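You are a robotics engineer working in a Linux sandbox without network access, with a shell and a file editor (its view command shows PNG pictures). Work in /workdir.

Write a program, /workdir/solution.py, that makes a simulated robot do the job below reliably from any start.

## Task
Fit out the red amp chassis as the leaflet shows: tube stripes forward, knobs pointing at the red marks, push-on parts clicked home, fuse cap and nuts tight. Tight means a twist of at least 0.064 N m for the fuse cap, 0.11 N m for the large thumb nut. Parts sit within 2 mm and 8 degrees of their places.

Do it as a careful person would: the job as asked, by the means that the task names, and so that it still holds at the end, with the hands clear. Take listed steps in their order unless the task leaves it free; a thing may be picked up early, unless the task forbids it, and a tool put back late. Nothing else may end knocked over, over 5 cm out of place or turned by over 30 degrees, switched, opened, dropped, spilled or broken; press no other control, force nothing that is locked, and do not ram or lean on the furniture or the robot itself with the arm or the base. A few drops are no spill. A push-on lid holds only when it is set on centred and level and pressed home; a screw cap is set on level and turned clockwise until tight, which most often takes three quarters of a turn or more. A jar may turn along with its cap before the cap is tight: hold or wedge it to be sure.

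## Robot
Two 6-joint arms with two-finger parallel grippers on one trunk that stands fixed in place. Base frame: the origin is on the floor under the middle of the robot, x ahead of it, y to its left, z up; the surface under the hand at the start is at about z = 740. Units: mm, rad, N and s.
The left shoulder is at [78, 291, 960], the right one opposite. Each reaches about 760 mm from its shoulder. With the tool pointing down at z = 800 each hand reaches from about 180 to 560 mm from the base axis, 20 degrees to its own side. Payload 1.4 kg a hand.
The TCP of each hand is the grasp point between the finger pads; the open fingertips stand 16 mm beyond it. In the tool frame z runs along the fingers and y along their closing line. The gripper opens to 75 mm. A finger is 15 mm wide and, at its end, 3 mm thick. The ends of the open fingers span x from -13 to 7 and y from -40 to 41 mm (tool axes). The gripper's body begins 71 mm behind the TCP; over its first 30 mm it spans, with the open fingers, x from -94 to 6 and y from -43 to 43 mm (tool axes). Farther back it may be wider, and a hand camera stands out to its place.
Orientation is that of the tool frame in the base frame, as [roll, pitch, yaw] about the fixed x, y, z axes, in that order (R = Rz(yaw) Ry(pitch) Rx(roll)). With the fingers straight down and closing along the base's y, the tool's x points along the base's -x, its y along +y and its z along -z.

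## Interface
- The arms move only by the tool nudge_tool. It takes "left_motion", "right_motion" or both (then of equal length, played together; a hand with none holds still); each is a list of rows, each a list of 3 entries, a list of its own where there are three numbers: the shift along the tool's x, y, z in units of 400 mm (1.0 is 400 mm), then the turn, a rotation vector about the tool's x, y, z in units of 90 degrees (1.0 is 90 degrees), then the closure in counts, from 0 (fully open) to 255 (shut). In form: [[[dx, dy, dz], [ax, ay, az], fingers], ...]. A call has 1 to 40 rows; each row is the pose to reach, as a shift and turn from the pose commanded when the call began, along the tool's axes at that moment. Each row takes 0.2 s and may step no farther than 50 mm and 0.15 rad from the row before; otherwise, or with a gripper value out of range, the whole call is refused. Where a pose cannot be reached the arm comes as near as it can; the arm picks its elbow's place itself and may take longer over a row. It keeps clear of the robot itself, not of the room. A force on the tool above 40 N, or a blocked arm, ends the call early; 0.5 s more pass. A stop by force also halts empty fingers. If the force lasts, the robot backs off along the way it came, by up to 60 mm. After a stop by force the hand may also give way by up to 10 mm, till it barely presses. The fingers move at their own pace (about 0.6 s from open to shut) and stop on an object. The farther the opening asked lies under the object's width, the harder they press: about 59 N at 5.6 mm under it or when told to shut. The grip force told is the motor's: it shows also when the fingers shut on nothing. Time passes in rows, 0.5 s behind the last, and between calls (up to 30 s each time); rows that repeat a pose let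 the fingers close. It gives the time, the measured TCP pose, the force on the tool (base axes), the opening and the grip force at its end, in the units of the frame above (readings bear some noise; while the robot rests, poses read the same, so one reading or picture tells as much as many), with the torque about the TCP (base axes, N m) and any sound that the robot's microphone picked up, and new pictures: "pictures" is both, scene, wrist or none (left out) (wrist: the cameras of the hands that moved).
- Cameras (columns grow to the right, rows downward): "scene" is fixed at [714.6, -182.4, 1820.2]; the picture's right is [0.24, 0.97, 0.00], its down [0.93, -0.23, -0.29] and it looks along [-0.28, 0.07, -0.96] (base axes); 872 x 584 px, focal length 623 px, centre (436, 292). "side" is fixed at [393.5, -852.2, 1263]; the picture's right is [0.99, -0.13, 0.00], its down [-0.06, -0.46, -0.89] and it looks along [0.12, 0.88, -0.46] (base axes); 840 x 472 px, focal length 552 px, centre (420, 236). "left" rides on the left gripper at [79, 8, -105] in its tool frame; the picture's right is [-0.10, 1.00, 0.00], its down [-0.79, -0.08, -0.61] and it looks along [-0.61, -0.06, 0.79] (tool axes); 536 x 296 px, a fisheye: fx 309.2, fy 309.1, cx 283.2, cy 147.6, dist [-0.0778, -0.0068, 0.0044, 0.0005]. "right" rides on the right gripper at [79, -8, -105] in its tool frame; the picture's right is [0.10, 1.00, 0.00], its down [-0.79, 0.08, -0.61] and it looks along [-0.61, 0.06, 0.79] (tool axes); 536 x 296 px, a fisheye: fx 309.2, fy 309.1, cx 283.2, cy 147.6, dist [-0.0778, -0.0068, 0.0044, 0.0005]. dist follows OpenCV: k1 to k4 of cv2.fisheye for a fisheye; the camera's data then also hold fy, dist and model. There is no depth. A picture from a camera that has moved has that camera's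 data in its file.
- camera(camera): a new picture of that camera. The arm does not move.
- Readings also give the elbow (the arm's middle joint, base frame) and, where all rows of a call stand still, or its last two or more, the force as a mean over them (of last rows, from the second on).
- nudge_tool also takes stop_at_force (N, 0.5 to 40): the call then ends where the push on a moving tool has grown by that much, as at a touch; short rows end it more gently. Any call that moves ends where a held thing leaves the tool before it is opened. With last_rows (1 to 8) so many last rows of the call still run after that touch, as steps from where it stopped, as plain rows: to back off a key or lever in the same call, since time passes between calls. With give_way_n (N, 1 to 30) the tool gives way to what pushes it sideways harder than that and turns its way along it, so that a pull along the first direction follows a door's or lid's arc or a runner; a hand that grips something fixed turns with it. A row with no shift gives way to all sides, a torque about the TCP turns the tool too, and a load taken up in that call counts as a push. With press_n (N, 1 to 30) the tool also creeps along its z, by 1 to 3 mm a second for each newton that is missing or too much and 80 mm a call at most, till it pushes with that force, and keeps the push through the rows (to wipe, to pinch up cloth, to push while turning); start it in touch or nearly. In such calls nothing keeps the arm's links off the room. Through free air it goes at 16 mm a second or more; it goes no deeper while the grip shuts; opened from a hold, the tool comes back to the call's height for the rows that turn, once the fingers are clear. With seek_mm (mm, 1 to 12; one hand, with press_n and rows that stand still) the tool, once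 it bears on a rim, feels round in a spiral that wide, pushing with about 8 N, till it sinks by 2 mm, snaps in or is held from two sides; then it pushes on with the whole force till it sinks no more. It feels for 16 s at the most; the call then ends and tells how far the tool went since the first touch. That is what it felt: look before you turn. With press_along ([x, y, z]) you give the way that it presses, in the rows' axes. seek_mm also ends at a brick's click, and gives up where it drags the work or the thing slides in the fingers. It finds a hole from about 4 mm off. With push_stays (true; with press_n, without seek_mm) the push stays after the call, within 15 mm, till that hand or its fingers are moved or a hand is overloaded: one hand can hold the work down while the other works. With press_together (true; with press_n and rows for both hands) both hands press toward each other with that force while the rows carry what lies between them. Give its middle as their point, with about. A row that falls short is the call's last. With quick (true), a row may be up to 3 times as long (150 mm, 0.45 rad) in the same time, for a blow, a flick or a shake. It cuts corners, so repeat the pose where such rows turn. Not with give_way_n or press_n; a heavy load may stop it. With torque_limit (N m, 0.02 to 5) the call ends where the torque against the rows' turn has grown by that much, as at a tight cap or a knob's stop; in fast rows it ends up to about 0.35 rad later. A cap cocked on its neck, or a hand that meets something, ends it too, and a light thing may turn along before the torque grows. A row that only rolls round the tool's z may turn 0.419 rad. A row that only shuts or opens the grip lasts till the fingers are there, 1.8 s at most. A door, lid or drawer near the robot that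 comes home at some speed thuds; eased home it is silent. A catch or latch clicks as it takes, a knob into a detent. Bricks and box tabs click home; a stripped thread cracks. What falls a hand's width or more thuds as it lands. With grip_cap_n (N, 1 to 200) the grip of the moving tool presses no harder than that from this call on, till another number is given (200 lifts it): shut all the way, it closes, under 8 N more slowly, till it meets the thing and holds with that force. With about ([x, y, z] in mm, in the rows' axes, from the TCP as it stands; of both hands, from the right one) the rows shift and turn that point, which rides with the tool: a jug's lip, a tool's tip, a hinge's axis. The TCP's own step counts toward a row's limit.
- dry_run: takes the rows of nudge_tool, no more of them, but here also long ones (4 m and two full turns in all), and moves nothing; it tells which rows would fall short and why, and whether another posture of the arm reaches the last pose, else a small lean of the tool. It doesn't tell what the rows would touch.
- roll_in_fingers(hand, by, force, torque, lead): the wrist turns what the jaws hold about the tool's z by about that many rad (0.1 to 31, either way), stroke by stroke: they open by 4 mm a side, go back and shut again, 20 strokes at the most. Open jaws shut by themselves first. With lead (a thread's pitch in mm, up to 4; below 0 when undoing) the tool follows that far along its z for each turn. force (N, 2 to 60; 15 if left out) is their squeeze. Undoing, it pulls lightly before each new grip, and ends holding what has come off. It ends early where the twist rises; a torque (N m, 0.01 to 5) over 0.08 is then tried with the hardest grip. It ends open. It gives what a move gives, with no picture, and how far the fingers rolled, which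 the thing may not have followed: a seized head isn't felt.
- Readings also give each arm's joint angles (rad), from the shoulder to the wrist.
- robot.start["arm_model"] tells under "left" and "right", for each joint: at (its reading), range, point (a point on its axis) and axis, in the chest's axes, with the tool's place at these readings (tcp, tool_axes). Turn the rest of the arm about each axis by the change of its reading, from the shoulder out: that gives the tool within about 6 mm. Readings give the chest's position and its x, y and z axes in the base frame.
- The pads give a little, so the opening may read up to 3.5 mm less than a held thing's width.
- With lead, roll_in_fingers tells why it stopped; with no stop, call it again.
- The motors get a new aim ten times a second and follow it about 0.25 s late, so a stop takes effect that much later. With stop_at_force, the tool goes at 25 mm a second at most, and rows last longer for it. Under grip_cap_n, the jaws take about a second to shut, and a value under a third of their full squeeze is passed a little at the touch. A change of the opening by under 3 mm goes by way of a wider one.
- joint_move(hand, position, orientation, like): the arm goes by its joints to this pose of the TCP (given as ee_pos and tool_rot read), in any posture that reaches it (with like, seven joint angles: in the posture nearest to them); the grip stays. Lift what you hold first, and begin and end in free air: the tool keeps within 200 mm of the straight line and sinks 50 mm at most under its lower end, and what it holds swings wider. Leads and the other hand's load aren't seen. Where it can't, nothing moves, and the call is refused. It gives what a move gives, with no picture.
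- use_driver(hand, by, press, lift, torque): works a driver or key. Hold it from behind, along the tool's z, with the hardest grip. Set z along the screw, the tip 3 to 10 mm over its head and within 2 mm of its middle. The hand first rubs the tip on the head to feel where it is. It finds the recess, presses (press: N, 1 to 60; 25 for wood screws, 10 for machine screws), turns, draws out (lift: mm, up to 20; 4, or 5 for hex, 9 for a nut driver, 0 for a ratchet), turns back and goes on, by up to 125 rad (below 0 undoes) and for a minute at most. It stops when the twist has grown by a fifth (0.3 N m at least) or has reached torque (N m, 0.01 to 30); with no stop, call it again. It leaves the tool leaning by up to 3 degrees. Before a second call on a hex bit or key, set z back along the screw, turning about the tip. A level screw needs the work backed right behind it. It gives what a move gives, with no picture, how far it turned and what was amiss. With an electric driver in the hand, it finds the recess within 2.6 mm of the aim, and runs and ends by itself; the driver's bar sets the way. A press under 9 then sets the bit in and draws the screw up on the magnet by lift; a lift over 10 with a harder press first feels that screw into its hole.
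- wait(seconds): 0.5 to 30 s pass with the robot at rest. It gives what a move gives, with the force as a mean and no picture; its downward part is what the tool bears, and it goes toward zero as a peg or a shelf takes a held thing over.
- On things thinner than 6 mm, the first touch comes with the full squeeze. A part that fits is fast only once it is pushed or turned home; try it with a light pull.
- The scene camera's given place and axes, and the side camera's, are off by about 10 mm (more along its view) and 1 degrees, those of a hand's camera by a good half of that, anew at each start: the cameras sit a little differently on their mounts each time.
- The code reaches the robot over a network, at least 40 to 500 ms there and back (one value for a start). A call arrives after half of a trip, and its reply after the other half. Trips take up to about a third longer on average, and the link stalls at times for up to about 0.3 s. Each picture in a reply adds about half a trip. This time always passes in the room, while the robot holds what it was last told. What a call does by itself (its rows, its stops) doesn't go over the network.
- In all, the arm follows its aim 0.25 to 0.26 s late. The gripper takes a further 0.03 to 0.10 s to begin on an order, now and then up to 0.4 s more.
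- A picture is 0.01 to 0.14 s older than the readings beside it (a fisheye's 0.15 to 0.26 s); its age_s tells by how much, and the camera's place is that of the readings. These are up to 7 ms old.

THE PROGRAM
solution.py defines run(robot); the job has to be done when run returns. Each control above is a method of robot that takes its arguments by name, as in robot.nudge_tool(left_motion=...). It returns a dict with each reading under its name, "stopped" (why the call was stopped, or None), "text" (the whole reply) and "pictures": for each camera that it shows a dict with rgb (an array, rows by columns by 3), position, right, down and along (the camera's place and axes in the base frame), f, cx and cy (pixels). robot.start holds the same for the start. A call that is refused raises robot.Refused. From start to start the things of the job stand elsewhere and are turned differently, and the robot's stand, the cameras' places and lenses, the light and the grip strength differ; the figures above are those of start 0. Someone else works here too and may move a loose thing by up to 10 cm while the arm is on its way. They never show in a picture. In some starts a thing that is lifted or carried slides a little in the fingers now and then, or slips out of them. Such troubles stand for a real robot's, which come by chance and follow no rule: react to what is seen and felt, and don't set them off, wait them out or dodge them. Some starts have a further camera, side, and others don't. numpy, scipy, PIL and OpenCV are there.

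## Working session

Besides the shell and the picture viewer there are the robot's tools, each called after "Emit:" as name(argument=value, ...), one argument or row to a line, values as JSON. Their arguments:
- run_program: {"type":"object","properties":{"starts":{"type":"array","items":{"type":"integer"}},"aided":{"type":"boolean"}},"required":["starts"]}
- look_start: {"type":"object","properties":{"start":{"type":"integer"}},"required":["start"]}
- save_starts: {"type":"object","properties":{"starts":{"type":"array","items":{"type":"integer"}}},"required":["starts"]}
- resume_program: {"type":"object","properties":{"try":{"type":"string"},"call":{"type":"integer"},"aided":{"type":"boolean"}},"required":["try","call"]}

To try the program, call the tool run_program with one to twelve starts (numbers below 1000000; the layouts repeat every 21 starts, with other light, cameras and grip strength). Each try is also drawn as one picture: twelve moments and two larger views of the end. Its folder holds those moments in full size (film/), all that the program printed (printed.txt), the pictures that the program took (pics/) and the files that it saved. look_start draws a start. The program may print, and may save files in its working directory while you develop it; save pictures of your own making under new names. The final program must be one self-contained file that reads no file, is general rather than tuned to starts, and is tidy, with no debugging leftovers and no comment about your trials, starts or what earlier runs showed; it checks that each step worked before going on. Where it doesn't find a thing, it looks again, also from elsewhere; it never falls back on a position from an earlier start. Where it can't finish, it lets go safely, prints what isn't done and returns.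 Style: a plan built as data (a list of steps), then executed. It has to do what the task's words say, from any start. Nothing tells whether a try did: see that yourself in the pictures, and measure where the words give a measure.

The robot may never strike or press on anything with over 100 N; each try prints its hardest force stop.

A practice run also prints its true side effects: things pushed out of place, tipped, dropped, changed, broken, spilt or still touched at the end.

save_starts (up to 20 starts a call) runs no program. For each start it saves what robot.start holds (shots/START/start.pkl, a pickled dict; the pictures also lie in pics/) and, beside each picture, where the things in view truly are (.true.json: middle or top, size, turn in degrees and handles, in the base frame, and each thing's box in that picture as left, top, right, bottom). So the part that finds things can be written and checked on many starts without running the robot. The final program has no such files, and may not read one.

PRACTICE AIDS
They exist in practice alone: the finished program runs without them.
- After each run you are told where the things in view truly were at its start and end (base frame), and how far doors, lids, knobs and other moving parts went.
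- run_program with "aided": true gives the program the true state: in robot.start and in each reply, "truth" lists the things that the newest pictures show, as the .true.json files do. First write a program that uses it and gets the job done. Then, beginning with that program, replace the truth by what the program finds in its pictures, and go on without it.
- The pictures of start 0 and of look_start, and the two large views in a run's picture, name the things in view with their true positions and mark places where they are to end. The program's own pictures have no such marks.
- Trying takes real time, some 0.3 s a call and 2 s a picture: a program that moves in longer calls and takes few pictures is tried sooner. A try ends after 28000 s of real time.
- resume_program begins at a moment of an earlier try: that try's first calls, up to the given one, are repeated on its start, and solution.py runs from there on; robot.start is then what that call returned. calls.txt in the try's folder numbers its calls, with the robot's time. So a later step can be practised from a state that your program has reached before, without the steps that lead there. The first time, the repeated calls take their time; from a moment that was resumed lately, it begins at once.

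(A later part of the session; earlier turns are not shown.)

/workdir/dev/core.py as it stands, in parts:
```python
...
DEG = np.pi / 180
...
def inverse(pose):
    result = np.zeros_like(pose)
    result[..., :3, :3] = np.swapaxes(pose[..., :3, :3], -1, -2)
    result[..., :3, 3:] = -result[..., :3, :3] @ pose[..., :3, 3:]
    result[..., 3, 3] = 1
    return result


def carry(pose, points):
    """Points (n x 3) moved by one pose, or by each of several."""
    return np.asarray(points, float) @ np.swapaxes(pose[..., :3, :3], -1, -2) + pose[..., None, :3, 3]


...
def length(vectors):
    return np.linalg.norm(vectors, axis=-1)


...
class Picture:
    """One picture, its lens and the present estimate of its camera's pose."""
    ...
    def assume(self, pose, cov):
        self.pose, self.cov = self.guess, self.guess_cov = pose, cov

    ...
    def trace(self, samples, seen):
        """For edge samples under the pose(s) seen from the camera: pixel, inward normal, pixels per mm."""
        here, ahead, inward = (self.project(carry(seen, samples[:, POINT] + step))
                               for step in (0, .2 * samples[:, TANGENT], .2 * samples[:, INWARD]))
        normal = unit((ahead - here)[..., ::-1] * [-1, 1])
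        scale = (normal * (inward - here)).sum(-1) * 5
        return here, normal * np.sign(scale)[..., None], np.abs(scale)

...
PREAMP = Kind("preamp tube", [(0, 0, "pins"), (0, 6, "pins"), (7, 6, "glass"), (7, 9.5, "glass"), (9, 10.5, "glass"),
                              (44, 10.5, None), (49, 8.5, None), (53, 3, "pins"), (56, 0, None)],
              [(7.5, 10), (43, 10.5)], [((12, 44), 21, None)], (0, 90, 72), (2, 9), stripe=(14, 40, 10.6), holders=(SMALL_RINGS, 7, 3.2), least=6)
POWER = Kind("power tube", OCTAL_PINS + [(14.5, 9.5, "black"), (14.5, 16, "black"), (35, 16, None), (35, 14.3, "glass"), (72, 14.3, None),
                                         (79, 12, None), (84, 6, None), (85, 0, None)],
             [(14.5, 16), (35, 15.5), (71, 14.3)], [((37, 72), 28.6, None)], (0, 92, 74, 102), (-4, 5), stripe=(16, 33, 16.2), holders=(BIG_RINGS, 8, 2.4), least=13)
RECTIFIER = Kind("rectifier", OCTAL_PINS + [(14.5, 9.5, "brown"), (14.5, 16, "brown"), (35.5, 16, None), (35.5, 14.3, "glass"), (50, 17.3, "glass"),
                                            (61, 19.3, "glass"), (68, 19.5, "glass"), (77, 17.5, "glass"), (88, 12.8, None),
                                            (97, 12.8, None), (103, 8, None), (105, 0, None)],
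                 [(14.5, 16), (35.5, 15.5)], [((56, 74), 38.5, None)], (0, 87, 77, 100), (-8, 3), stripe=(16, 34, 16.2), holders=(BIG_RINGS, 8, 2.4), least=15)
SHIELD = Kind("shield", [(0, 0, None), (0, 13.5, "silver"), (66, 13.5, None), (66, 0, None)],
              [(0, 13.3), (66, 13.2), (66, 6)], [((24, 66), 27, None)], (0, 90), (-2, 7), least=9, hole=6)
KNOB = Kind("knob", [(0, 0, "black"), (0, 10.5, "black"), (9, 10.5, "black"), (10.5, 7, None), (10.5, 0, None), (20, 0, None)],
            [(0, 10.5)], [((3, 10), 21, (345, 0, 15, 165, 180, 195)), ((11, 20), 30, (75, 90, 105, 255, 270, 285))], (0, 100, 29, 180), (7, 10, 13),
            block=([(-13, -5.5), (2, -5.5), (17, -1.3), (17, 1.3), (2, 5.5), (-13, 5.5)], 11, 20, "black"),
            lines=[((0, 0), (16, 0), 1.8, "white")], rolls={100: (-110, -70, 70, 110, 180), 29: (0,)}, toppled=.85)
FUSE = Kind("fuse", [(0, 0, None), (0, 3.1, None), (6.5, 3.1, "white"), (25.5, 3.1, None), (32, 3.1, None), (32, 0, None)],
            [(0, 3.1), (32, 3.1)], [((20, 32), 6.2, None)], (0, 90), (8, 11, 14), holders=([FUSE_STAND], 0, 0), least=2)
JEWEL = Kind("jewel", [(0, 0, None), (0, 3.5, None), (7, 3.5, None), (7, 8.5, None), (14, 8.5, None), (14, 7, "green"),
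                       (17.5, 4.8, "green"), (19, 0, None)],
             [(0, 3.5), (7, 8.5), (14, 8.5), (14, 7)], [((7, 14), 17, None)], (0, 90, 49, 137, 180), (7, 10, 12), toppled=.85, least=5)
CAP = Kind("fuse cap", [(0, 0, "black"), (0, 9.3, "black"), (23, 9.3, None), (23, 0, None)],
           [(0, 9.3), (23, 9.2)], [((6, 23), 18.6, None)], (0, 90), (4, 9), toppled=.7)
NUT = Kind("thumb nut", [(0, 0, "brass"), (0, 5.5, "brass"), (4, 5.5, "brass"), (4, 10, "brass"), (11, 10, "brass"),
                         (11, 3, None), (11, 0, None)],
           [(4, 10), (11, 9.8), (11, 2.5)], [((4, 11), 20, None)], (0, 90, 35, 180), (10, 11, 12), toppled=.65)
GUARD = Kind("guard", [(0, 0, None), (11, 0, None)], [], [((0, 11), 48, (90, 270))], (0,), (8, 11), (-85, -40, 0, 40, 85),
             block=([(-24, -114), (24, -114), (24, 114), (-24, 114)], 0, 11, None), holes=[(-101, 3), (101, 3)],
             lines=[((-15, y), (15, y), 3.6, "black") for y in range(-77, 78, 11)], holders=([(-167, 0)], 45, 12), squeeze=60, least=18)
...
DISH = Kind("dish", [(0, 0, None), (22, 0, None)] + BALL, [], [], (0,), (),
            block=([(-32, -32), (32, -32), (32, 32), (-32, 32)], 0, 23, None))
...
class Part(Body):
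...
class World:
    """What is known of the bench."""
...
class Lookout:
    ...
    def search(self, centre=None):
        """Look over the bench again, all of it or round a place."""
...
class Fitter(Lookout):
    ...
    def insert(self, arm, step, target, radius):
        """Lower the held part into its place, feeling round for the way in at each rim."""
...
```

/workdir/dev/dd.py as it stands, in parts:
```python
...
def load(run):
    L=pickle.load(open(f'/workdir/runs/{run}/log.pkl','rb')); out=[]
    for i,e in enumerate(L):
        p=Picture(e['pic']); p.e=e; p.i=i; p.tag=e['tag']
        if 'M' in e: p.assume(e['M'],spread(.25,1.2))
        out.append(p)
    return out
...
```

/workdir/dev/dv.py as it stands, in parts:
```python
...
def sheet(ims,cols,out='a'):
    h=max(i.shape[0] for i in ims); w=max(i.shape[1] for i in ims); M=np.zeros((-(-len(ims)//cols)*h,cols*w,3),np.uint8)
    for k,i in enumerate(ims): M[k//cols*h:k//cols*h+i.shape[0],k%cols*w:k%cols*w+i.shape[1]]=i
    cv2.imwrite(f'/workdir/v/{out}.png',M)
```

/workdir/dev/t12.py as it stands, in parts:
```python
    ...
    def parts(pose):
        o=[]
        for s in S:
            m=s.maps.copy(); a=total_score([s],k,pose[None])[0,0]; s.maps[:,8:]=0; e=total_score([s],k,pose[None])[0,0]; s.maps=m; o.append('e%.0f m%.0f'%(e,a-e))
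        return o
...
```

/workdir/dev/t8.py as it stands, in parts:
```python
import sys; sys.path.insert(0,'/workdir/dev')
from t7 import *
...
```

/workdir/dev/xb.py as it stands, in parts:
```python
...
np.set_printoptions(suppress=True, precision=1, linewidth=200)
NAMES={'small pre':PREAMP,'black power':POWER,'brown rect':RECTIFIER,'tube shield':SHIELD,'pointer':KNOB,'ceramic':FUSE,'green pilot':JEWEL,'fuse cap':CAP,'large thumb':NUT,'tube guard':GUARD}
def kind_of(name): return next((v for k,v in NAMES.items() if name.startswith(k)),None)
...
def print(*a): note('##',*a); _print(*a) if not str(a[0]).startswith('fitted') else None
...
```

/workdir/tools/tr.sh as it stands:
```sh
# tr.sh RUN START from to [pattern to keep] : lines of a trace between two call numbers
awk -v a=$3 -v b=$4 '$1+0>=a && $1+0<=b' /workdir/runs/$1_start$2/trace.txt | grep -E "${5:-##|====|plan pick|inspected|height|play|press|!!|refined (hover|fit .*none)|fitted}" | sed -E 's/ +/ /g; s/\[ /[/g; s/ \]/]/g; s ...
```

```bash
cd /workdir && bash tools/tr.sh 015 112 60 420 "##|====|plan|inspected|height|play|press|!!|refined (hover|pick)|fitted|shut" | sed -E 's/press 3 z/z/; s/ open.*rows/ r/' | awk '/^[0-9]+ z /{printf "%s/%s/%s  ", $3,($4=="lag"?$5:"0"),($4=="lag"?$7:$5); next}{print}' | head -70
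```

```text
61 ==== step 13 guard
66 insp guard[-165.5 -1. 768.2] t0 y0 | [-1.5 1. -2.2] t0 y0 score 39
66 plan pick left cost 1.1 final True tool pitch 30 to [-9.6 -51.5 914.5] t0 pick pitch 30
72 shut 60 N open 47.7
74 refined pick guard[-171.5 1.1 792.2] t1 y0 | [-0.5 1.9 -1.2] t1 y0
74 plan carry left cost 0.8 final True tool pitch 30 to [-9.6 -51.5 914.5] t0
76 refined hover guard[-13.7 -50.2 942.9] t1 y-0 | [-2.3 2.2 -0.9] t1 y0
83 height insert 1.55 xy [1.1 -1.4]
84 press 3 origin [-8.6 -53. 914.6] z 925.1 T 0.010 r 2
85 height leave 0.29 xy [1.1 -1.5]
92 fitted
92 ==== step 14 first thumb nut
97 insp thumb nut[-116.3 -259.7 755.3] t0 y-10 | [-37.7 76.7 -1.3] t0 y29 score 25
97 plan pick left cost 8.2 final True tool pitch 30 to [-9.5 49.4 925.5] t0 pick pitch 30
106 shut 45 N open 17.6
108 refined pick thumb nut[-117.8 -258.6 777.6] t3 y-9 | [-36.2 75.6 -23.6] t0 y29
108 plan carry left cost 6.1 final True tool pitch 32 to [-9.5 49.4 925.5] t0
110 refined hover thumb nut[-9.5 48. 947.6] t2 y120 | [-2.5 0. -0.6] t2 y-20
122 play 3.14
122 height screw 4.81 xy [2. 0.6]
124 press 3 origin z 950.0 T 0.060 r 24
128 press 3 origin z 948.9 T 0.030 r 26
132 press 3 origin z 949.4 T 0.040 r 26
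136 press 3 origin z 949.4 T 0.070 r 26
140 press 3 origin z 951.1 T 0.030 r 26
144 press 3 origin z 948.8 T 0.060 r 26
148 press 3 origin z 948.6 T 0.060 r 26
152 press 3 origin z 948.4 T 0.040 r 26
156 press 3 origin z 946.5 T 0.020 r 26
160 press 3 origin z 945.2 T 0.020 r 26
164 press 3 origin z 947.8 T 0.050 r 26
168 press 3 origin z 945.8 T 0.040 r 26
172 press 3 origin z 945.9 T 0.030 r 26
176 press 3 origin z 945.6 T 0.050 r 26
180 press 3 origin z 944.0 T 0.070 r 26
184 press 3 origin z 944.0 T 0.060 r 26
188 press 3 origin z 943.9 T 0.020 r 26
192 press 3 origin z 946.2 T 0.060 r 26
196 press 3 origin z 946.5 T 0.010 r 26
200 press 3 origin z 944.0 T 0.090 r 26
204 press 3 origin z 944.0 T 0.110 r 26
208 press 3 origin z 944.0 T 0.100 r 26
212 press 3 origin z 943.9 T 0.070 r 26
216 press 3 origin z 944.5 lag -1.1 T 0.170 r 26
219 ## first thumb nut: it does not get tight
222 plan pick left cost 8.8 final True tool pitch 20 to [-9.4 49.5 925.5] t0 pick pitch 21
230 shut 45 N open 18.4
232 refined pick thumb nut[-8.5 49. 932.1] t3 y135 | [-145.5 -232. -178.1] t0 y29
232 plan carry left cost 7.1 final True tool pitch 22 to [-9.2 49.5 925.5] t0
234 refined hover thumb nut[-10.2 47. 933.4] t1 y164 | [0.2 3. -2.4] t0 y-107
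246 play 3.17
246 height screw 3.40 xy [-0.1 -1.5]
248 !! fit/screw/press [] stopped in row 18 (left hand): the held thing left the tool; the commanded pose is now the measured one
248 ## first thumb nut: stopped in row 18 (left hand): the held thing left the tool; the commanded pose is now the measured one
266 insp thumb nut[-153.3 -183. 755.6] t0 y2 | [-0.7 -0. -1.6] t0 y29 score 20
266 plan pick left cost 8.1 final True tool pitch 20 to [-9.4 49.8 925.5] t0 pick pitch 20
275 shut 45 N open 17.5
277 refined pick thumb nut[-151.7 -183.3 783.1] t0 y3 | [-1.3 0.3 -1.1] t0 y25
277 plan carry left cost 4.6 final True tool pitch 20 to [-9.4 49.8 925.5] t0
279 refined hover thumb nut[-10.8 48.9 950.5] t0 y1 | [-1.2 0.1 -0.5] t0 y22
291 play 3.04
291 height screw 10.53 xy [1. -0.5]
293 press 3 origin z 958.9 T -0.020 r 24
297 press 3 origin z 958.0 T 0.030 r 26
301 press 3 origin z 958.3 T 0.040 r 26
305 press 3 origin z 955.1 T 0.040 r 26
309 press 3 origin z 955.2 T -0.020 r 26
313 press 3 origin z 954.9 T 0.010 r 26
317 press 3 origin z 955.0 T 0.020 r 26
321 press 3 origin z 955.0 T 0.030 r 26
```

```bash
cd /workdir && cat > tools/strokes.py <<'EOF'
import sys,re
line=''
for l in open('/workdir/runs/%s_start%s/trace.txt'%tuple(sys.argv[1:3])):
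    m=re.search(r'press 3 origin +z (\S+) lag (\S+) T (\S+) open (\S+) grip (\S+) rows (\d+)',l)
    if m: line+=' %s/%s/%s/g%s'%(m[1],m[2].replace('-0.','-.'),m[3][:-1].replace('0.','.'),m[5]); rows=m[6]; n=l.split()[0]
    elif line and ('##' in l or 'fitted' in l): print(n,'rows',rows,line,'=>',l[11:90].strip()); line=''
EOF
python3 tools/strokes.py 015 111; python3 tools/strokes.py 015 124; python3 tools/strokes.py 015 112 | tail -2;  bash tools/tr.sh 015 124 60 420 "##|====|plan pick|height|play|!!|refined hover|fitted"
```

```text
748 rows 27  840.4/-.3/.03/g14 841.3/-.3/.04/g11 840.1/-.1/.00/g8 839.8/-.2/.07/g10 839.9/-.6/.01/g12 838.9/-.3/.06/g12 838.4/-.8/.08/g11 838.2/-.8/.10/g10 838.0/-.7/.14/g12 838.6/-.9/.16/g14 => fitted
257 rows 15  947.3/-.6/.02/g17 949.1/-.7/.01/g13 950.1/-.8/.06/g16 948.7/-.5/.03/g10 949.6/-.3/.02/g10 949.6/-.5/.04/g9 949.6/-.8/.05/g9 949.3/-.8/.05/g15 948.5/-.5/.01/g10 948.9/-.6/.07/g10 946.9/-.4/.05/g11 948.6/-.2/.05/g10 948.2/-.5/.03/g11 949.1/-.6/.07/g13 947.9/-.9/.02/g13 947.7/-.8/.03/g13 947.4/-.9/.07/g10 948.1/-.4/.07/g9 948.3/-.5/.06/g10 945.4/-.6/.06/g11 945.1/-.4/.07/g12 945.0/-.6/.08/g12 944.2/-.5/.05/g10 946.5/-.5/.07/g13 946.9/-.7/.05/g15 946.1/-.8/.05/g17 945.3/-.8/.11/g16 943.8/-1.1/.07/g15 944.5/-.8/.08/g15 943.7/-1.0/.03/g14 943.5/-1.1/.11/g16 943.0/-.9/.11/g14 944.6/-1.0/.04/g20 944.5/-1.2/.14/g20 944.1/-1.1/.10/g21 => ## first thumb nut: stopped in row 13 (right hand): the held thing left the too
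316 rows 20  958.7/0.4/.01/g18 947.8/-.5/.10/g15 945.4/-.5/.12/g14 => ## first thumb nut: stopped in row 16 (left hand): the held thing left the tool
578 rows 17  837.0/-.4/.02/g14 836.8/-.6/.02/g8 838.1/-.8/.02/g10 836.1/-.7/.04/g13 835.5/-.6/.04/g11 835.6/-.7/.08/g8 834.8/-.5/.06/g13 836.1/-.9/-.01/g12 835.0/-.7/.04/g13 835.1/-.8/.04/g14 835.7/-.7/.05/g12 834.6/-.9/.10/g7 834.5/-1.0/.06/g8 834.0/-.9/.11/g15 => ## fuse cap: stopped in row 17 (right hand): the held thing left the tool; the
216 rows 26  950.0/0.1/.06/g20 948.9/-.2/.03/g16 949.4/-.2/.04/g11 949.4/-.3/.07/g14 951.1/-.2/.03/g14 948.8/-.3/.06/g15 948.6/-.2/.06/g14 948.4/-.2/.04/g15 946.5/-.2/.02/g14 945.2/-.1/.02/g15 947.8/-.1/.05/g13 945.8/0.1/.04/g15 945.9/-.1/.03/g11 945.6/-.4/.05/g16 944.0/-.1/.07/g9 944.0/0.2/.06/g15 943.9/-.2/.02/g12 946.2/0.7/.06/g12 946.5/0.8/.01/g11 944.0/-.9/.09/g17 944.0/-.4/.11/g18 944.0/-.4/.10/g17 943.9/-.6/.07/g20 944.5/-1.1/.17/g18 => ## first thumb nut: it does not get tight
357 rows 26  958.9/0.0/-.02/g19 958.0/0.0/.03/g14 958.3/-.0/.04/g11 955.1/-.2/.04/g3 955.2/-.2/-.02/g26 954.9/-.0/.01/g4 955.0/-.1/.02/g35 955.0/-.2/.03/g4 954.7/-.1/.03/g26 954.8/0.3/.04/g33 954.9/0.0/.02/g33 954.7/-.1/.00/g4 954.5/0.1/-.01/g25 954.9/0.2/.03/g21 954.6/0.3/.03/g4 954.7/-.2/.05/g33 954.8/0.2/.05/g28 => ## first thumb nut: stopped in row 9 (left hand): the held thing left the tool;
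61 ==== step 13 guard
65 plan pick right cost 2.8 final True tool pitch 30 to [-9.8 -51.2 914.5] t0 pick pitch 30
77 refined hover guard[-12.6 -53.1 934.1] t2 y0 | [-1.4 0.1 -0.1] t2 y0
84 height insert 4.32 xy [0.1 0.8]
86 height leave 1.83 xy [0.6 -0.3]
93 fitted
93 ==== step 14 first thumb nut
97 plan pick right cost 14.0 final True tool pitch 50 to [-9.8 49.8 925.5] t0 pick pitch 50
107 refined hover thumb nut[-8.7 46.9 953.2] t0 y45 | [0.7 -0.9 0.8] t2 y-75
119 play 3.26
119 height screw 4.53 xy [-0.8 1.7]
261 !! fit/screw/press [] stopped in row 13 (right hand): the held thing left the tool; the commanded pose is now the measured one
261 ## first thumb nut: stopped in row 13 (right hand): the held thing left the tool; the commanded pose is now the measured one
281 plan pick left cost 10.2 final True tool pitch 40 to [-10.1 50. 925.5] t0 pick pitch 40
294 refined hover thumb nut[-8.2 51.8 948.5] t1 y60 | [0.2 1.2 -1.5] t1 y169
306 play 3.18
306 height screw 11.75 xy [3.7 -2.4]
320 !! fit/screw/press [] stopped in row 16 (left hand): the held thing left the tool; the commanded pose is now the measured one
320 ## first thumb nut: stopped in row 16 (left hand): the held thing left the tool; the commanded pose is now the measured one
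```

```bash
cd /workdir && bash tools/tr.sh 015 111 60 215 "##|====|plan pick|height|play|!!|press|refined (hover|pick)|fitted|shut|insp|near fit" | grep -v " pic "; grep -A12 "zero-size" runs/015_start111/trace.txt | grep -A1 File | tail -9 | cut -c1-150;  grep -B9 "^ValueError" runs/015_start108/trace.txt | cut -c1-150
```

```text
61 ==== step 10 fuse
65 insp fuse[-24.6 -235.1 765.4] t0 y-70 | [-0.4 0.1 -0.4] t0 y0 score 5
65 plan pick right cost 3.1 final True tool pitch 0 to [-67.9 -135.2 805.] t0 pick pitch 0
68 near fit fuse score 1.6 [-0. -0. 0.2] [0.3 0. -0.3]
73 shut 45 N open 4.9
75 refined pick fuse[-22.7 -235.4 790.1] t2 y-70 | [-4.3 0.4 -0.1] t0 y0
77 refined hover fuse[-66.5 -134.3 856.1] t2 y-150 | [-0.5 0.3 -0.1] t2 y-80
84 height insert 10.24 xy [1.5 0.]
85 press 3 origin [-67.9 -135.8 810.1] z 849.3 T 0.000 open 4.9 grip 54 rows 2
85 height leave 5.08 xy [0. -0.7]
85 ## fuse: it does not go all the way down
89 refined hover fuse[-66.9 -139.2 856.5] t13 y29 | [-0.1 4.2 -2.5] t1 y100
91 refined hover fuse[-67.7 -133.9 850.7] t0 y60 | [-2.3 2.9 -1.7] t13 y130
98 height insert 13.86 xy [3.3 -2.9]
99 press 3 origin [-64.9 -138. 817.9] z 856.0 T 0.020 open 4.9 grip 54 rows 2
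99 height leave 12.97 xy [3.1 -3.]
99 ## fuse: it does not go all the way down
102 refined hover fuse[-140.9 -494. 781.9] t4 y0 | [-0.1 1. -4.9] t12 y71
114 insp None
131 insp None
149 insp None
196 insp None
215 insp None
  File "solution.py", line 2027, in fit
    part = self.find(step.kind, part, pictures)
  File "solution.py", line 1986, in find
    place, part = part.middle, self.inspect(part, pictures if part is favourite else (), .9 ** attempt)
--
  File "solution.py", line 2374, in wrapper
    r=old(*a,**k)
  File "solution.py", line 1963, in inspect
--
    r=old(*a,**k)
  File "solution.py", line 1963, in inspect
    found = find_parts([Scan(picture, world, rest, centre) for picture in pictures], [other.shape for other in near],
                       bench_tiles(centre, 32), near)
  File "solution.py", line 1623, in find_parts
    seeds += [put_down(kind, shift(*place)) for place in kind.holders[0] if length(tiles[:, :2] - place).min() < TILE]
                                                                            ~~~~~~~~~~~~~~~~~~~~~~~~~~~~~~~~^^
    return umr_minimum(a, axis, None, out, keepdims, initial, where)
ValueError: zero-size array to reduction operation minimum which has no identity
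```

```bash
cd /workdir && bash tools/tr.sh 015 106 60 700 "##|====|plan pick|height|play|!!|refined hover|fitted|insp|refined check" 135
```

```text
61 ==== step 4 rectifier
63 pic 30 right inspect/look_closely 0.2deg 1.1mm
65 pic 31 right inspect/look_closely 0.4deg 0.6mm
67 pic 32 right inspect/look_closely 0.2deg 1.2mm
69 pic 33 right inspect/look_closely 0.1deg 0.3mm
69 insp rectifier[-69.5 -342.3 767.4] t85 y-21 p0.28/0.06 | [0.5 0.3 -0.4] t87 y158 score 43
69 plan pick right cost 10.9 final False tool pitch 60 to [-115. -465. 740.] t0 pick pitch 29
81 refined hover rectifier[-115.2 -467. 811.2] t2 y60 p0.29/0.06 | [0.2 3. 0.8] t3 y61
93 pic 38 right inspect/look_closely 0.3deg 1.7mm
95 pic 39 right inspect/look_closely 0.2deg 0.5mm
97 pic 40 right inspect/look_closely 0.3deg 2.3mm
97 insp rectifier[-112.7 -459.6 792.2] t0 y61 p1.00/1.00 | [-1.3 -1.4 -0.2] t0 y61 score 86
97 plan pick right cost 0.0 final True tool pitch 0 to [-9.9 -103.3 806.5] t0 pick pitch 0
109 refined hover rectifier[-10.7 -106.3 888.1] t0 y-0 p0.99/0.98 | [-0.3 2.3 1.9] t1 y0
116 height insert 8.05 xy [-0.4 -0.3]
119 !! click/push_home/press ['snap'] 
127 fitted
127 ==== step 5 first power
129 pic 46 right inspect/look_closely 0.2deg 0.7mm
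131 pic 47 right inspect/look_closely 0.2deg 0.4mm
133 pic 48 right inspect/look_closely 0.1deg 0.5mm
135 pic 49 right inspect/look_closely 0.1deg 1.0mm
135 insp power[97.4 -318.8 791.9] t0 y-168 p0.28/0.06 | [-0.4 0.8 0.1] t0 y145 score 41
135 plan pick right cost 0.0 final True tool pitch 0 to [-115. -465. 740.] t0 pick pitch 0
147 refined hover power[-112.9 -464.3 804.1] t1 y-58 p0.30/0.06 | [-2.1 -0.7 0.9] t2 y-96
158 pic 54 right inspect/look_closely 0.0deg 0.0mm
160 pic 55 right inspect/look_closely 0.6deg 2.1mm
162 pic 56 right inspect/look_closely 0.2deg 1.1mm
164 pic 57 right inspect/look_closely 0.1deg 0.6mm
164 insp power[-82.7 -417.6 755.9] t94 y54 p0.22/0.04 | [0.7 -0.4 -0.9] t92 y-125 score 26
164 plan pick right cost 16.6 final False tool pitch 2 to [-78.2 -443.8 757.2] t92 pick pitch 8
176 refined hover power[-116.5 -466.8 777.8] t90 y-150 p0.23/0.05 | [1.5 1.8 1.2] t92 y29
188 pic 62 right inspect/look_closely 0.2deg 0.6mm
190 pic 63 right inspect/look_closely 0.0deg 0.0mm
192 pic 64 right inspect/look_closely 0.1deg 0.2mm
192 insp power[-115.4 -461.9 756.1] t89 y-150 p0.32/0.06 | [0.4 -0.1 -1.1] t92 y28 score 56
192 plan pick right cost 6.0 final False tool pitch 60 to [-115. -465. 740.] t0 pick pitch 29
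203 refined hover power[-113.8 -465.1 802.] t1 y150 p0.32/0.06 | [-4.2 1.1 -1.] t4 y-171
215 pic 69 right inspect/look_closely 0.1deg 0.6mm
217 pic 70 right inspect/look_closely 0.0deg 0.0mm
219 pic 71 right inspect/look_closely 0.2deg 0.8mm
221 pic 72 right inspect/look_closely 0.1deg 0.3mm
221 insp power[-65.5 -490.1 756.4] t93 y-21 p0.25/0.05 | [0.5 1.1 -1.4] t92 y157 score 50
221 plan pick right cost 6.0 final False FETCH pick pitch 48
232 refined hover power[-115.4 -464.6 777.] t93 y30 p0.25/0.05 | [-0.6 -1.4 -4.] t99 y-156
242 pic 77 right inspect/look_closely 0.1deg 0.1mm
244 pic 78 right inspect/look_closely 0.1deg 0.3mm
246 pic 79 right inspect/look_closely 0.0deg 0.0mm
246 insp power[-113.8 -467.7 755.6] t92 y24 p0.27/0.05 | [-2.2 -0.3 -0.6] t92 y-158 score 48
246 plan pick right cost 6.7 final False tool pitch 60 to [-115. -465. 740.] t0 pick pitch 32
258 refined hover power[-111.7 -465.9 802.] t3 y150 p0.27/0.05 | [-3.3 1.9 -0.] t1 y-175
269 pic 84 right inspect/look_closely 0.3deg 1.5mm
271 pic 85 right inspect/look_closely 0.0deg 0.0mm
271 insp None
286 pic 92 right inspect/look_closely 0.2deg 1.8mm
289 pic 94 right inspect/look_closely 0.1deg 0.5mm
291 pic 95 right inspect/look_closely 0.1deg 1.2mm
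291 insp power[101.6 -237. 792.4] t0 y-104 p0.91/0.91 | [-0.6 -0. -0.4] t0 y-105 score 46
291 plan pick right cost 0.1 final True tool pitch 0 to [-10. 7.7 806.5] t0 pick pitch 0
304 refined hover power[-10.5 5.9 877.6] t1 y0 p0.91/0.82 | [0.5 0.1 -1.6] t1 y-2
311 height insert 7.60 xy [0. -1.2]
312 !! click/push_home/press ['snap'] 
320 fitted
320 ==== step 6 second power
322 pic 102 right inspect/look_closely 0.1deg 0.7mm
324 pic 103 right inspect/look_closely 0.1deg 1.2mm
324 insp power[-41.6 -438.3 755.9] t93 y-30 p0.99/0.99 | [1.6 -0.7 -0.9] t92 y-28 score 60
324 plan pick right cost 20.1 final False tool pitch 28 to [-93.8 -428.2 757.2] t92 pick pitch 27
336 refined hover power[-114.7 -465.1 777.8] t92 y-120 p0.98/0.52 | [0.7 3.1 0.2] t94 y-118
348 pic 108 right inspect/look_closely 0.0deg 0.0mm
348 insp power[-111.7 -468.1 755.2] t90 y-120 p1.00/1.00 | [0.7 3.1 -0.2] t92 y-119 score 61
348 plan pick right cost 7.6 final False tool pitch 60 to [-115. -465. 740.] t0 pick pitch 30
359 refined hover power[-115.6 -466.3 802.9] t2 y-137 p1.00/1.00 | [0.6 4.3 0.1] t5 y-135
371 pic 113 right inspect/look_closely 0.0deg 0.2mm
371 insp power[-110.9 -461.6 782.4] t0 y-131 p1.00/1.00 | [65.9 10.6 -27.4] t92 y158 score 29
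371 plan pick right cost 0.0 final True tool pitch 0 to [-9.8 -46.1 806.5] t0 pick pitch 0
374 ## second power: it is no longer where it was
377 pic 115 right inspect/look_closely 0.0deg 0.0mm
379 pic 116 right inspect/look_closely 0.0deg 0.0mm
381 pic 117 right inspect/look_closely 0.1deg 0.6mm
383 pic 118 right inspect/look_closely 0.2deg 0.5mm
385 pic 119 right inspect/look_closely 0.1deg 0.6mm
385 insp power[-57. -446.7 758.2] t85 y-26 p0.27/0.05 | [12. -4.3 -3.2] t92 y158 score 16
385 plan pick right cost 14.8 final False tool pitch 18 to [-78.2 -443.8 757.2] t92 pick pitch 26
395 refined hover power[-116.2 -467.4 777.] t92 y-121 p0.27/0.05 | [1.2 3.4 1.] t95 y68
407 pic 124 right inspect/look_closely 0.1deg 0.5mm
409 pic 125 right inspect/look_closely 0.1deg 0.5mm
411 pic 126 right inspect/look_closely 0.1deg 0.2mm
411 insp power[-113.4 -465.4 754.8] t90 y-119 p0.29/0.06 | [0.4 2.4 0.2] t92 y63 score 55
411 plan pick right cost 8.2 final False tool pitch 60 to [-115. -465. 740.] t0 pick pitch 30
423 refined hover power[-115.6 -465.9 803.3] t0 y75 p0.29/0.06 | [-0.4 3.9 0.7] t4 y16
434 pic 131 right inspect/look_closely 0.2deg 0.9mm
436 pic 132 right inspect/look_closely 0.1deg 0.2mm
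439 pic 134 right inspect/look_closely 0.1deg 0.2mm
441 pic 135 right inspect/look_closely 0.0deg 0.0mm
441 insp power[-131. -513. 755.2] t90 y-98 p0.23/0.05 | [0. 2. -0.2] t92 y86 score 57
441 plan pick right cost 14.2 final False tool pitch 22 to [-78.2 -443.8 757.2] t92 pick pitch 20
452 refined hover power[-117. -466.3 778.7] t91 y-150 p0.23/0.05 | [1. 1.3 1.3] t96 y35
463 pic 140 right inspect/look_closely 0.2deg 0.4mm
465 pic 141 right inspect/look_closely 0.1deg 0.2mm
468 pic 143 right inspect/look_closely 0.2deg 0.8mm
468 insp power[-114.7 -463.8 755.4] t94 y-149 p0.24/0.05 | [-0.3 0.8 -0.4] t92 y33 score 39
468 plan pick right cost 11.0 final False tool pitch 60 to [-115. -465. 740.] t0 pick pitch 35
480 refined hover power[-114.7 -466.9 803.8] t2 y75 p0.24/0.05 | [-0.3 3.9 0.2] t2 y38
493 pic 149 right inspect/look_closely 0.2deg 1.3mm
495 pic 150 right inspect/look_closely 0.2deg 0.1mm
497 pic 151 right inspect/look_closely 0.0deg 0.2mm
499 pic 152 right inspect/look_closely 0.0deg 0.0mm
499 insp power[-127.6 -511.8 755.7] t90 y-107 p0.23/0.05 | [-0.4 -0.2 -0.7] t92 y77 score 44
499 plan pick right cost 9.9 final False tool pitch 60 to [-115. -465. 740.] t0 pick pitch 30
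499 ## second power: out of reach
501 pic 153 right inspect/look_closely 0.0deg 0.0mm
503 pic 154 right inspect/look_closely 0.1deg 0.3mm
505 pic 155 right inspect/look_closely 0.0deg 0.0mm
507 pic 156 right inspect/look_closely 0.1deg 1.2mm
507 insp power[-128.1 -512.7 755.9] t90 y-104 p0.25/0.05 | [0.1 0.7 -0.9] t92 y77 score 58
507 plan pick right cost 7.4 final False tool pitch 60 to [-115. -465. 740.] t0 pick pitch 30
520 refined hover power[-114.4 -465.2 803.1] t1 y165 p0.25/0.05 | [-5.6 1.2 -0.1] t5 y116
531 pic 162 right inspect/look_closely 0.1deg 0.5mm
533 pic 163 right inspect/look_closely 0.0deg 0.0mm
536 pic 165 right inspect/look_closely 0.1deg 0.8mm
538 pic 166 right inspect/look_closely 0.1deg 0.3mm
538 insp power[-68.4 -501.7 756.8] t89 y-18 p0.25/0.05 | [-2.6 1.7 -1.8] t92 y157 score 43
538 plan pick right cost 15.7 final False tool pitch 28 to [-93.8 -428.2 757.2] t92 pick pitch 31
551 refined hover power[-116. -465.3 777.2] t93 y-120 p0.25/0.05 | [1. 3.3 0.8] t95 y59
562 pic 172 right inspect/look_closely 0.1deg 0.4mm
564 pic 173 right inspect/look_closely 0.1deg 0.5mm
566 pic 174 right inspect/look_closely 0.1deg 0.2mm
566 insp power[-112.2 -464. 755.4] t90 y-120 p0.27/0.05 | [0.2 1. -0.4] t92 y60 score 50
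566 plan pick right cost 7.9 final False tool pitch 60 to [-115. -465. 740.] t0 pick pitch 30
578 refined hover power[-113.8 -464.5 802.4] t2 y149 p0.27/0.05 | [-5.2 1.5 0.6] t3 y155
589 pic 179 right inspect/look_closely 0.3deg 1.1mm
591 pic 180 right inspect/look_closely 0.0deg 0.0mm
594 pic 182 right inspect/look_closely 0.1deg 0.6mm
596 pic 183 right inspect/look_closely 0.1deg 0.4mm
596 insp power[-78. -503.6 756.5] t88 y-24 p0.42/0.35 | [0. 0.6 -1.5] t92 y142 score 39
596 plan pick right cost 16.8 final False tool pitch 18 to [-78.2 -443.8 756.7] t92 pick pitch 22
608 refined hover power[-115.8 -465. 777.2] t93 y-150 p0.41/0.19 | [1.8 2. 0.8] t96 y15
619 pic 188 right inspect/look_closely 0.0deg 0.0mm
621 pic 189 right inspect/look_closely 0.1deg 0.3mm
623 pic 190 right inspect/look_closely 0.1deg 0.4mm
623 insp power[-113.2 -461.4 755.8] t90 y-149 p0.45/0.13 | [0.2 0.4 -0.8] t92 y20 score 49
623 plan pick right cost 5.4 final True tool pitch 50 to [-115. -465. 740.] t0 pick pitch 40
636 refined hover power[-115.1 -465.8 803.5] t1 y-51 p0.44/0.12 | [0.1 0.8 -4.5] t2 y-44
647 pic 196 right inspect/look_closely 0.6deg 2.0mm
647 insp power[-113.3 -463.4 781.9] t0 y-45 p1.00/1.00 | [-2.7 -2.6 1.1] t0 y-45 score 37
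647 plan pick right cost 0.0 final True tool pitch 0 to [-10.1 -46.3 806.5] t0 pick pitch 0
658 refined hover power[-11. -47.4 879.8] t1 y0 p0.99/0.91 | [0. -2.6 -0.8] t3 y0
665 height insert 6.49 xy [-0.2 -0.6]
669 !! click/push_home/press ['snap'] 
677 fitted
```

```bash
cd /workdir && cat > dev/lg.py <<'EOF'
import sys,pickle,glob; sys.path.insert(0,'/workdir/dev')
from core import *
np.set_printoptions(suppress=True, precision=1, linewidth=200)
NAMES={'small pre':PREAMP,'black power':POWER,'brown rect':RECTIFIER,'tube shield':SHIELD,'pointer':KNOB,'ceramic':FUSE,'green pilot':JEWEL,'fuse cap':CAP,'large thumb':NUT,'tube guard':GUARD}
KINDS={k.name:k for k in [*NAMES.values(),DISH]}
def kind_of(name): return next((v for k,v in NAMES.items() if name.startswith(k)),None)
def entries(run,start):
    with open('/workdir/runs/%03d_start%d/log.pkl'%(int(run),int(start)),'rb') as f:
        while True:
            try: yield pickle.load(f)
            except (EOFError,pickle.UnpicklingError): return
def picture(e):
    p=Picture(e['pic']); p.assume(e['M'],e['cov'])
    if 'covered' in e: p.covered=np.unpackbits(e['covered'])[:p.covered.size].reshape(p.covered.shape)
    return p
def world_of(e):
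    w=World(); w.chassis.pose=e['chassis']; w.easel.pose=e['easel']; w.others=[w.easel]; w.base=w.trunk.pose=e['base']
    for n,p,f in e['parts']: w.parts.append(Part(KINDS[n],p,None,20,f))
    return w
def true_near(e,kind,place):
    T=[t for t in e['truth'] if kind_of(t['name']) is kind]
    return min(T,key=lambda t:length(np.array(t['centre'])-e['c']-place),default=None)
def sheet(images,out,cols=3,scale=1,labels=None):
    ims=[cv2.resize(np.ascontiguousarray(i),None,fx=scale,fy=scale,interpolation=cv2.INTER_CUBIC) for i in images]; h=max(i.shape[0] for i in ims); w=max(i.shape[1] for i in ims)
    S=np.zeros((h*((len(ims)-1)//cols+1),w*cols,3),np.uint8)
    for k,i in enumerate(ims):
        if labels: cv2.putText(i,str(labels[k]),(3,14),0,.5,(255,0,0),1)
        S[k//cols*h:k//cols*h+i.shape[0],k%cols*w:k%cols*w+i.shape[1]]=i
    cv2.imwrite('/workdir/v/'+out,S[...,::-1])
EOF
cat > tools/pics.py <<'EOF'
"""pics.py RUN START cols scale i j k... -> v/p.png"""
import sys; sys.path.insert(0,'/workdir/dev')
from lg import *
want=list(map(int,sys.argv[5:])); E={e['i']:e['pic']['rgb'] for e in entries(*sys.argv[1:3]) if e['i'] in want}
sheet([E[i] for i in want],'p.png',int(sys.argv[3]),float(sys.argv[4]),want)
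EOF
cd dev && python3 - <<'EOF'
from lg import *
prev=None
for e in entries(15,106):
    if e['tag'].endswith('set_down/look'):
        t=true_near(e,POWER,(-115,-465,780)); h=true_near(prev,POWER,(-115,-465,800))
        print(e['i'],e['n'],'hover',np.array(h['centre'])-e['c'],h['tilt'],'after',np.array(t['centre'])-e['c'],t['tilt'])
    prev=e
EOF
awk '$1>=147 && $1<=157' ../runs/015_start106/moves.txt | cut -c1-170
```

```text
37 90 hover [  97. -318.  792.] 0 after [  97. -318.  792.] 0
53 155 hover [-115. -465.  805.] 2 after [-115. -467.  783.] 0
61 185 hover [-115. -465.  779.] 92 after [-115. -462.  755.] 92
68 212 hover [-118. -464.  801.] 4 after [ -65. -489.  755.] 92
76 239 hover [-116. -466.  773.] 99 after [-116. -468.  755.] 92
83 266 hover [-115. -464.  802.] 1 after [-118. -468.  783.] 0
107 345 hover [-114. -462.  778.] 94 after [-111. -465.  755.] 92
112 368 hover [-115. -462.  803.] 5 after [-112. -459.  783.] 0
123 404 hover [-115. -464.  778.] 95 after [-113. -463.  755.] 92
130 431 hover [-116. -462.  804.] 4 after [-131. -511.  755.] 92
139 460 hover [-116. -465.  780.] 96 after [-115. -463.  755.] 92
147 489 hover [-115. -463.  804.] 2 after [-113. -460.  783.] 0
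148 490 hover [-113. -460.  783.] 0 after [-113. -460.  783.] 0
161 528 hover [-120. -464.  803.] 5 after [ -71. -500.  755.] 92
171 559 hover [-115. -462.  778.] 95 after [-112. -463.  755.] 92
178 586 hover [-119. -463.  803.] 3 after [-119. -465.  783.] 0
187 616 hover [-114. -463.  778.] 96 after [-113. -461.  755.] 92
195 644 hover [-115. -465.  799.] 2 after [-116. -466.  783.] 0
148 390 r set_down/slide/follow rows4 pos[283.3, -586.4, 804.6] F[2.4, -0.9, 0.5] T[0.01, 0.04, 0.0] open27.0 grip40  
149 393 r fit/set_down/settle rows9 pos[282.8, -584.4, 801.0] F[-1.5, 1.2, 0.0] T[-0.01, -0.02, -0.01] open27.0 grip39  
150 396 r fit/set_down/settle rows9 pos[283.6, -586.1, 802.3] F[-0.5, 0.2, -0.4] T[0.02, -0.02, 0.01] open27.0 grip39  
151 397 r set_down/slide/follow rows4 pos[284.7, -586.8, 796.2] F[1.1, -1.1, 1.3] T[0.05, -0.01, 0.02] open27.0 grip40  
152 398 r set_down/release/relax rows1 pos[285.6, -586.6, 796.7] F[2.9, -3.6, -1.4] T[0.05, 0.05, 0.04] open27.0 grip40  
153 400 r release/let_go/open_to rows1 pos[284.5, -586.8, 797.0] F[-1.1, 0.0, -0.4] T[0.02, 0.04, 0.02] open35.7 grip0  
154 402 r let_go/slide/follow rows4 pos[277.9, -584.5, 834.6] F[-0.3, 0.1, -1.5] T[-0.01, -0.03, -0.01] open35.7 grip0  
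156 408 r go_to_best/go/follow rows22 pos[297.5, -601.2, 802.5] F[-0.7, -0.9, 2.4] T[0.04, 0.04, 0.06] open35.7 grip0  
157 410 r go_to_best/go/open_to rows1 pos[296.4, -601.1, 802.2] F[0.2, 0.7, 0.3] T[0.05, -0.02, 0.01] open74.9 grip0  
```

```bash
cd /workdir/dev && cat > an20.py <<'EOF'
from lg import *
run=int(sys.argv[1])
for d in sorted(glob.glob('/workdir/runs/%03d_*'%run)):
    s=int(d.split('start')[1]); line=''
    for e in entries(run,s):
        if 'look_at_held' not in e['tag']: continue
        tool=e['M']@inverse(e['mount']); kind=KINDS[e['parts'][e['holding']][0]]
        if 'pick/' in e['tag']:
            print(line) if line else 0; held=e['held']; line='%d #%d %s:'%(s,e['i'],kind.name[:6]); k=0
        k+=1
        if k>2: continue
        P=tool@held; m=carry(P,[kind.middle])[0]; t=true_near(e,kind,m)
        if t is None or length(np.array(t['centre'])-e['c']-m)>40: line+=' ?'; continue
        d=tool[:3,:3].T@(np.array(t['centre'])-e['c']-m)
        line+=' (%.0f %.0f %.0f) t%.0f/%.0f'%(*d,np.arccos(np.clip(P[Z,Z],-1,1))/DEG,t['tilt'])
    print(line)
EOF
python3 an20.py 15 | sed 's/-0\b/0/g' | paste - - | column -t -s$'\t' | cut -c1-150
```

```text
bash: column: command not found
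Traceback (most recent call last):
  File "/workdir/dev/an20.py", line 7, in <module>
    tool=e['M']@inverse(e['mount']); kind=KINDS[e['parts'][e['holding']][0]]
         ~^^^^^
KeyError: 'M'
```

```bash
cd /workdir/dev && sed -i "s/if 'look_at_held' not in e\['tag'\]: continue/if 'look_at_held' not in e['tag'] or 'M' not in e: continue/" an20.py && python3 an20.py 15 | sed 's/-0\b/0/g' | paste - - | cut -c1-170
```

```text
105 #34 preamp: (0 0 2) t1/1 (0 -1 2) t2/2	105 #39 preamp: (-2 -1 0) t1/0 (0 0 0) t1/2
105 #48 preamp: (-4 0 0) t93/90 (0 0 1) t89/86	105 #55 preamp: (2 -1 1) t92/90 (0 -1 0) t90/88
105 #62 preamp: (1 2 -2) t93/91 (-4 -1 1) t1/2	105 #67 preamp: (0 1 0) t1/1 (2 1 0) t2/2
105 #72 preamp: (0 1 3) t1/0 (0 0 3) t17/17	105 #85 preamp: (2 -1 0) t87/90 (4 1 1) t93/95
105 #90 preamp: (-1 -1 1) t94/90 (2 2 0) t3/2	105 #95 preamp: (0 -1 1) t1/0 (-1 1 2) t2/2
105 #106 preamp: (1 0 0) t1/0 (0 0 1) t1/1	105 #118 preamp: (-2 0 2) t88/90 (-1 0 1) t88/90
105 #125 preamp: (0 0 0) t92/90 (-2 0 0) t2/4	105 #132 preamp: (1 0 1) t1/1 (1 1 0) t3/2
105 #137 preamp: (1 0 0) t1/0 (1 1 0) t3/3	105 #144 shield: (1 0 -1) t1/1 (1 0 2) t2/3
105 #150 shield: (0 0 0) t1/0 (1 0 -1) t2/1	106 #35 rectif: (-2 0 0) t86/87 (0 0 -1) t1/3
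106 #42 rectif: (1 0 -1) t1/1 (2 -1 -2) t1/1	106 #51 power : (1 0 -2) t1/1 (2 -1 -2) t2/2
106 #59 power : (-1 0 0) t94/93 (1 -1 0) t93/92	106 #66 power : (1 -1 1) t88/93 (3 -1 -1) t1/4
106 #74 power : (2 1 -1) t92/93 (0 0 1) t98/99	106 #81 power : (0 0 2) t92/93 (2 0 0) t1/1
106 #98 power : (0 1 2) t1/1 (0 0 1) t1/1	106 #105 power : (-2 0 1) t93/93 (-1 0 1) t94/94
106 #110 power : (1 1 0) t89/93 (3 0 -1) t2/5	106 #121 power : (-8 0 8) t84/92 (-8 0 8) t86/95
106 #128 power : (1 1 0) t89/92 (1 -1 -1) t2/4	106 #137 power : (-1 0 -1) t91/93 (2 -1 -1) t93/96
106 #145 power : (1 -1 0) t92/92 (2 -1 -1) t2/2	106 #159 power : (0 0 1) t88/93 (2 -1 -2) t0/5
106 #169 power : (2 -1 -1) t89/93 (1 0 -1) t91/95	106 #176 power : (0 0 -1) t90/92 (3 -1 -2) t1/3
106 #185 power : (2 -1 -1) t89/93 (2 0 -1) t92/96	106 #193 power : (0 0 -1) t92/92 (-2 0 1) t2/2
106 #198 power : (3 1 -1) t1/0 (3 0 0) t2/3	107 #32 knob: (1 0 -1) t0/1 (1 0 -1) t2/2
107 #39 knob: (2 0 -1) t0/1 (3 0 -1) t1/1	108 #34 preamp: (3 0 1) t0/0 (0 2 2) t2/1
108 #46 preamp: (-4 0 3) t88/90 (-8 -1 4) t2/0	108 #51 preamp: (1 1 0) t1/0 (2 1 0) t3/3
108 #58 shield: (0 0 -1) t0/0 (-1 0 -2) t1/1	108 #65 rectif: (-2 0 1) t96/100 (0 0 1) t85/90
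111 #33 fuse: (2 1 -1) t1/0 (1 0 -1) t2/2	111 #192 fuse: ? (12 22 21) t91/90
111 #202 fuse: ? ?	111 #216 fuse: ? ?
111 #242 fuse: (2 0 0) t90/92 (5 1 -1) t1/176	111 #248 fuse: (1 1 0) t0/179 (0 1 0) t1/179
111 #255 jewel: (0 0 1) t0/0 (1 -1 2) t1/1	111 #262 fuse c: (1 0 -1) t1/1 (1 0 -1) t1/1
112 #33 guard: (1 0 0) t1/1 (1 -2 -1) t1/1	112 #41 thumb : ? (1 1 1) t2/2
112 #44 thumb : ? (-3 1 3) t1/0	112 #56 thumb : (0 1 1) t0/0 (0 1 1) t1/0
123 #33 knob: (0 0 -1) t1/0 (-1 0 0) t2/2	123 #38 knob: (1 0 -1) t0/0 (0 0 -1) t0/0
123 #45 jewel: (-1 0 0) t0/0 (0 0 0) t3/3	123 #52 jewel: (0 -2 -1) t0/0 (0 0 -2) t2/2
123 #60 power : (-2 1 -1) t1/0 (-1 1 -2) t1/1	124 #33 guard: (1 -2 2) t1/1 (1 -3 2) t2/2
124 #41 thumb : (1 0 -1) t1/1 (0 -1 -1) t2/2	124 #54 thumb : (7 0 0) t0/1 (1 1 0) t1/1
124 #141 fuse c: (-1 1 -1) t1/1 (-1 1 -1) t1/1	124 #214 fuse c: ?
124 #658 fuse c: ?	
```

```bash
cd /workdir && P="##|====|plan pick|height|play|!!|refined (hover|check)|fitted|inspected|near (fit|check)"; bash tools/tr.sh 015 107 60 700 "$P" 135 | cut -c1-140; echo; bash tools/tr.sh 015 123 60 700 "$P|press" 135; bash tools/tr.sh 015 105 205 220 "refined|near|pic"
```

```text
60 ==== step 7 first knob
65 insp knob[-134.6 234.9 759.3] t0 y-23 | [1.6 -0.9 -0.3] t0 y-25 score 28
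65 plan pick left cost 1.0 final True tool pitch 20 to [-68. -10.3 807.] t0 pick pitch 20
68 near fit knob score 17.5 [0. -0. 0.1] [0. -0.5 0.1]
76 refined hover knob[-68.5 -9.7 838.1] t2 y2 | [1.5 3.7 1.9] t2 y2
83 height insert 2.84 xy [1.3 -2.4]
84 !! click/push_home/press ['snap'] 
92 near fit knob score 31.6 [-0. -0. 0.3] [0.1 -0.3 0.6]
92 fitted
92 ==== step 8 second knob
96 insp knob[-92.4 318.5 759.2] t0 y0 | [0.4 3.5 -0.2] t0 y0 score 17
96 plan pick left cost 0.7 final True tool pitch 10 to [-68. 49.6 807.] t0 pick pitch 10
99 near fit knob score 18.9 [0. -0. -0.2] [-1.2 1.4 -0.2]
108 refined hover knob[-69.1 50.3 839.1] t1 y1 | [2.1 3.7 0.9] t1 y4
115 height insert 6.37 xy [1.1 -2.1]
116 !! click/push_home/press ['snap'] 
124 near fit knob score 32.3 [0.2 -0. 0.9] [0.7 -0.2 0.9]
124 fitted
124 ==== step 9 third knob
131 insp knob[84.2 -304. 764.8] t106 y-46 | [-150.2 294. 52.2] t0 y0 score 9
131 plan pick right cost 12.9 final False FETCH pick pitch 43
134 near fit knob score -0.1 [0.5 0.2 0.2] [-0.1 0.3 0.2]
134 ## third knob: it is no longer where it was
142 insp None
162 insp None
183 insp None
229 insp None
285 insp None
296 ## FAILED third knob Lost('cannot find a knob')

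61 ==== step 7 first knob
66 insp knob[-85.2 269.4 759.8] t0 y-148 | [-2.8 -0.4 -0.8] t0 y-150 score 21
66 plan pick left cost 7.4 final False tool pitch 0 to [-115. 330. 749.] t0 pick pitch 0
69 near fit knob score 21.1 [-0.2 -0. 0.3] [0.2 -0.8 0.1]
78 refined hover knob[-116.8 329.6 776.6] t0 y-2 | [1.8 -0.6 0.4] t2 y-1
88 insp knob[-114.1 330.5 758.4] t0 y-1 | [1.1 -0.5 0.6] t0 y1 score 16
88 plan pick left cost 1.3 final True tool pitch 30 to [-67.7 -10.3 807.] t0 pick pitch 30
91 near fit knob score 17.3 [-0.1 0. -0.1] [0.4 -2.8 0.7]
99 refined hover knob[-65.1 -10.6 842.4] t1 y1 | [1.1 5.6 1.6] t0 y1
106 height insert 6.37 xy [1.7 -3.1]
107 press 4 origin [-66.7 -13.3 811.8] z 837.8 T 0.010 open 30.0 grip 42 rows 2
108 !! click/push_home/press ['snap'] 
108 press 8 origin [-65.5 -11.5 803.5] z 829.4 T 0.060 open 30.0 grip 42 rows 2
116 near fit knob score 34.2 [0.2 0. 0.1] [0.4 0.1 1.2]
116 fitted
116 ==== step 11 jewel
121 insp jewel[-171.8 -294.3 759.4] t0 y43 | [-0.2 -0.7 -1.4] t0 y55 score 18
121 plan pick right cost 9.2 final True tool pitch 40 to [-67.7 -75.4 807.5] t0 pick pitch 40
124 near fit jewel score 14.1 [-0.2 0.1 -0.3] [-0.4 -0.2 0.1]
131 refined hover jewel[-66.9 -78.4 838.] t0 y30 | [-0.1 -1.6 0.] t3 y43
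138 height insert 4.12 xy [1.1 0.5]
138 ## jewel: it does not find its way in
141 refined hover jewel[-68.3 -75.9 833.6] t1 y30 | [-0.7 -0.1 0.4] t3 y44
147 height insert 4.24 xy [3.4 -0.2]
147 ## jewel: it does not find its way in
150 refined hover jewel[-189.6 -435.9 771.5] t1 y-45 | [-0.4 1.9 0.5] t2 y-31
160 insp jewel[-190.7 -436.6 749.9] t0 y-18 | [-0.3 2.6 -0.9] t0 y-31 score 24
160 plan pick right cost 9.2 final True tool pitch 40 to [-67.7 -75.4 807.5] t0 pick pitch 40
163 near fit jewel score 16.9 [0. -0. -0.2] [0.8 0.6 -0.5]
173 refined hover jewel[-67.6 -74.9 838.2] t0 y-90 | [-1.4 -0.1 0.8] t2 y-102
180 height insert 2.33 xy [1.6 -0.1]
189 !! click_from_above/push_home/press ['snap'] 
189 press 4 origin z 843.2 T 0.000 open 0.0 grip 16 rows 2
191 fitted
191 ==== step 5 first power
200 insp power[49.7 -231.2 794.1] t0 y9 p1.00/1.00 | [-1.7 0.2 -0.1] t0 y13 score 38
200 plan pick right cost 0.5 final True tool pitch 20 to [-9.7 7.7 806.5] t0 pick pitch 20
203 near fit power score 19.7 [0.1 0. 0.4] [-0.7 -0. -0.3]
213 refined hover power[-10.9 6.4 876.9] t0 y-0 p0.99/0.89 | [-1.1 -2.4 2.1] t1 y4
220 height insert 8.65 xy [0.6 1.7]
221 !! click/push_home/press ['snap'] 
221 press 4 origin [-9.8 9.4 804.1] z 860.3 T -0.030 open 26.8 grip 41 rows 2
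229 near fit power score 51.0 [-0.2 -0.3 -0.2] [0.5 0.5 1.]
229 fitted
215 pic 69 left fit/check 0.1deg 0.9mm
218 pic 70 left check/look_closely 0.4deg 0.8mm
218 near fit preamp score 23.6 [-0.4 -0.1 -0.] [0.2 0.1 1.9]
218 refined fit preamp[-10.1 89.7 840.7] t0 y-6 p1.00/0.82 | [0.1 0.3 -2.7] t0 y-3
218 plan pick left cost 0.0 final True tool pitch 0 to [-10. 89.8 810.3] t0 pick pitch 0
```

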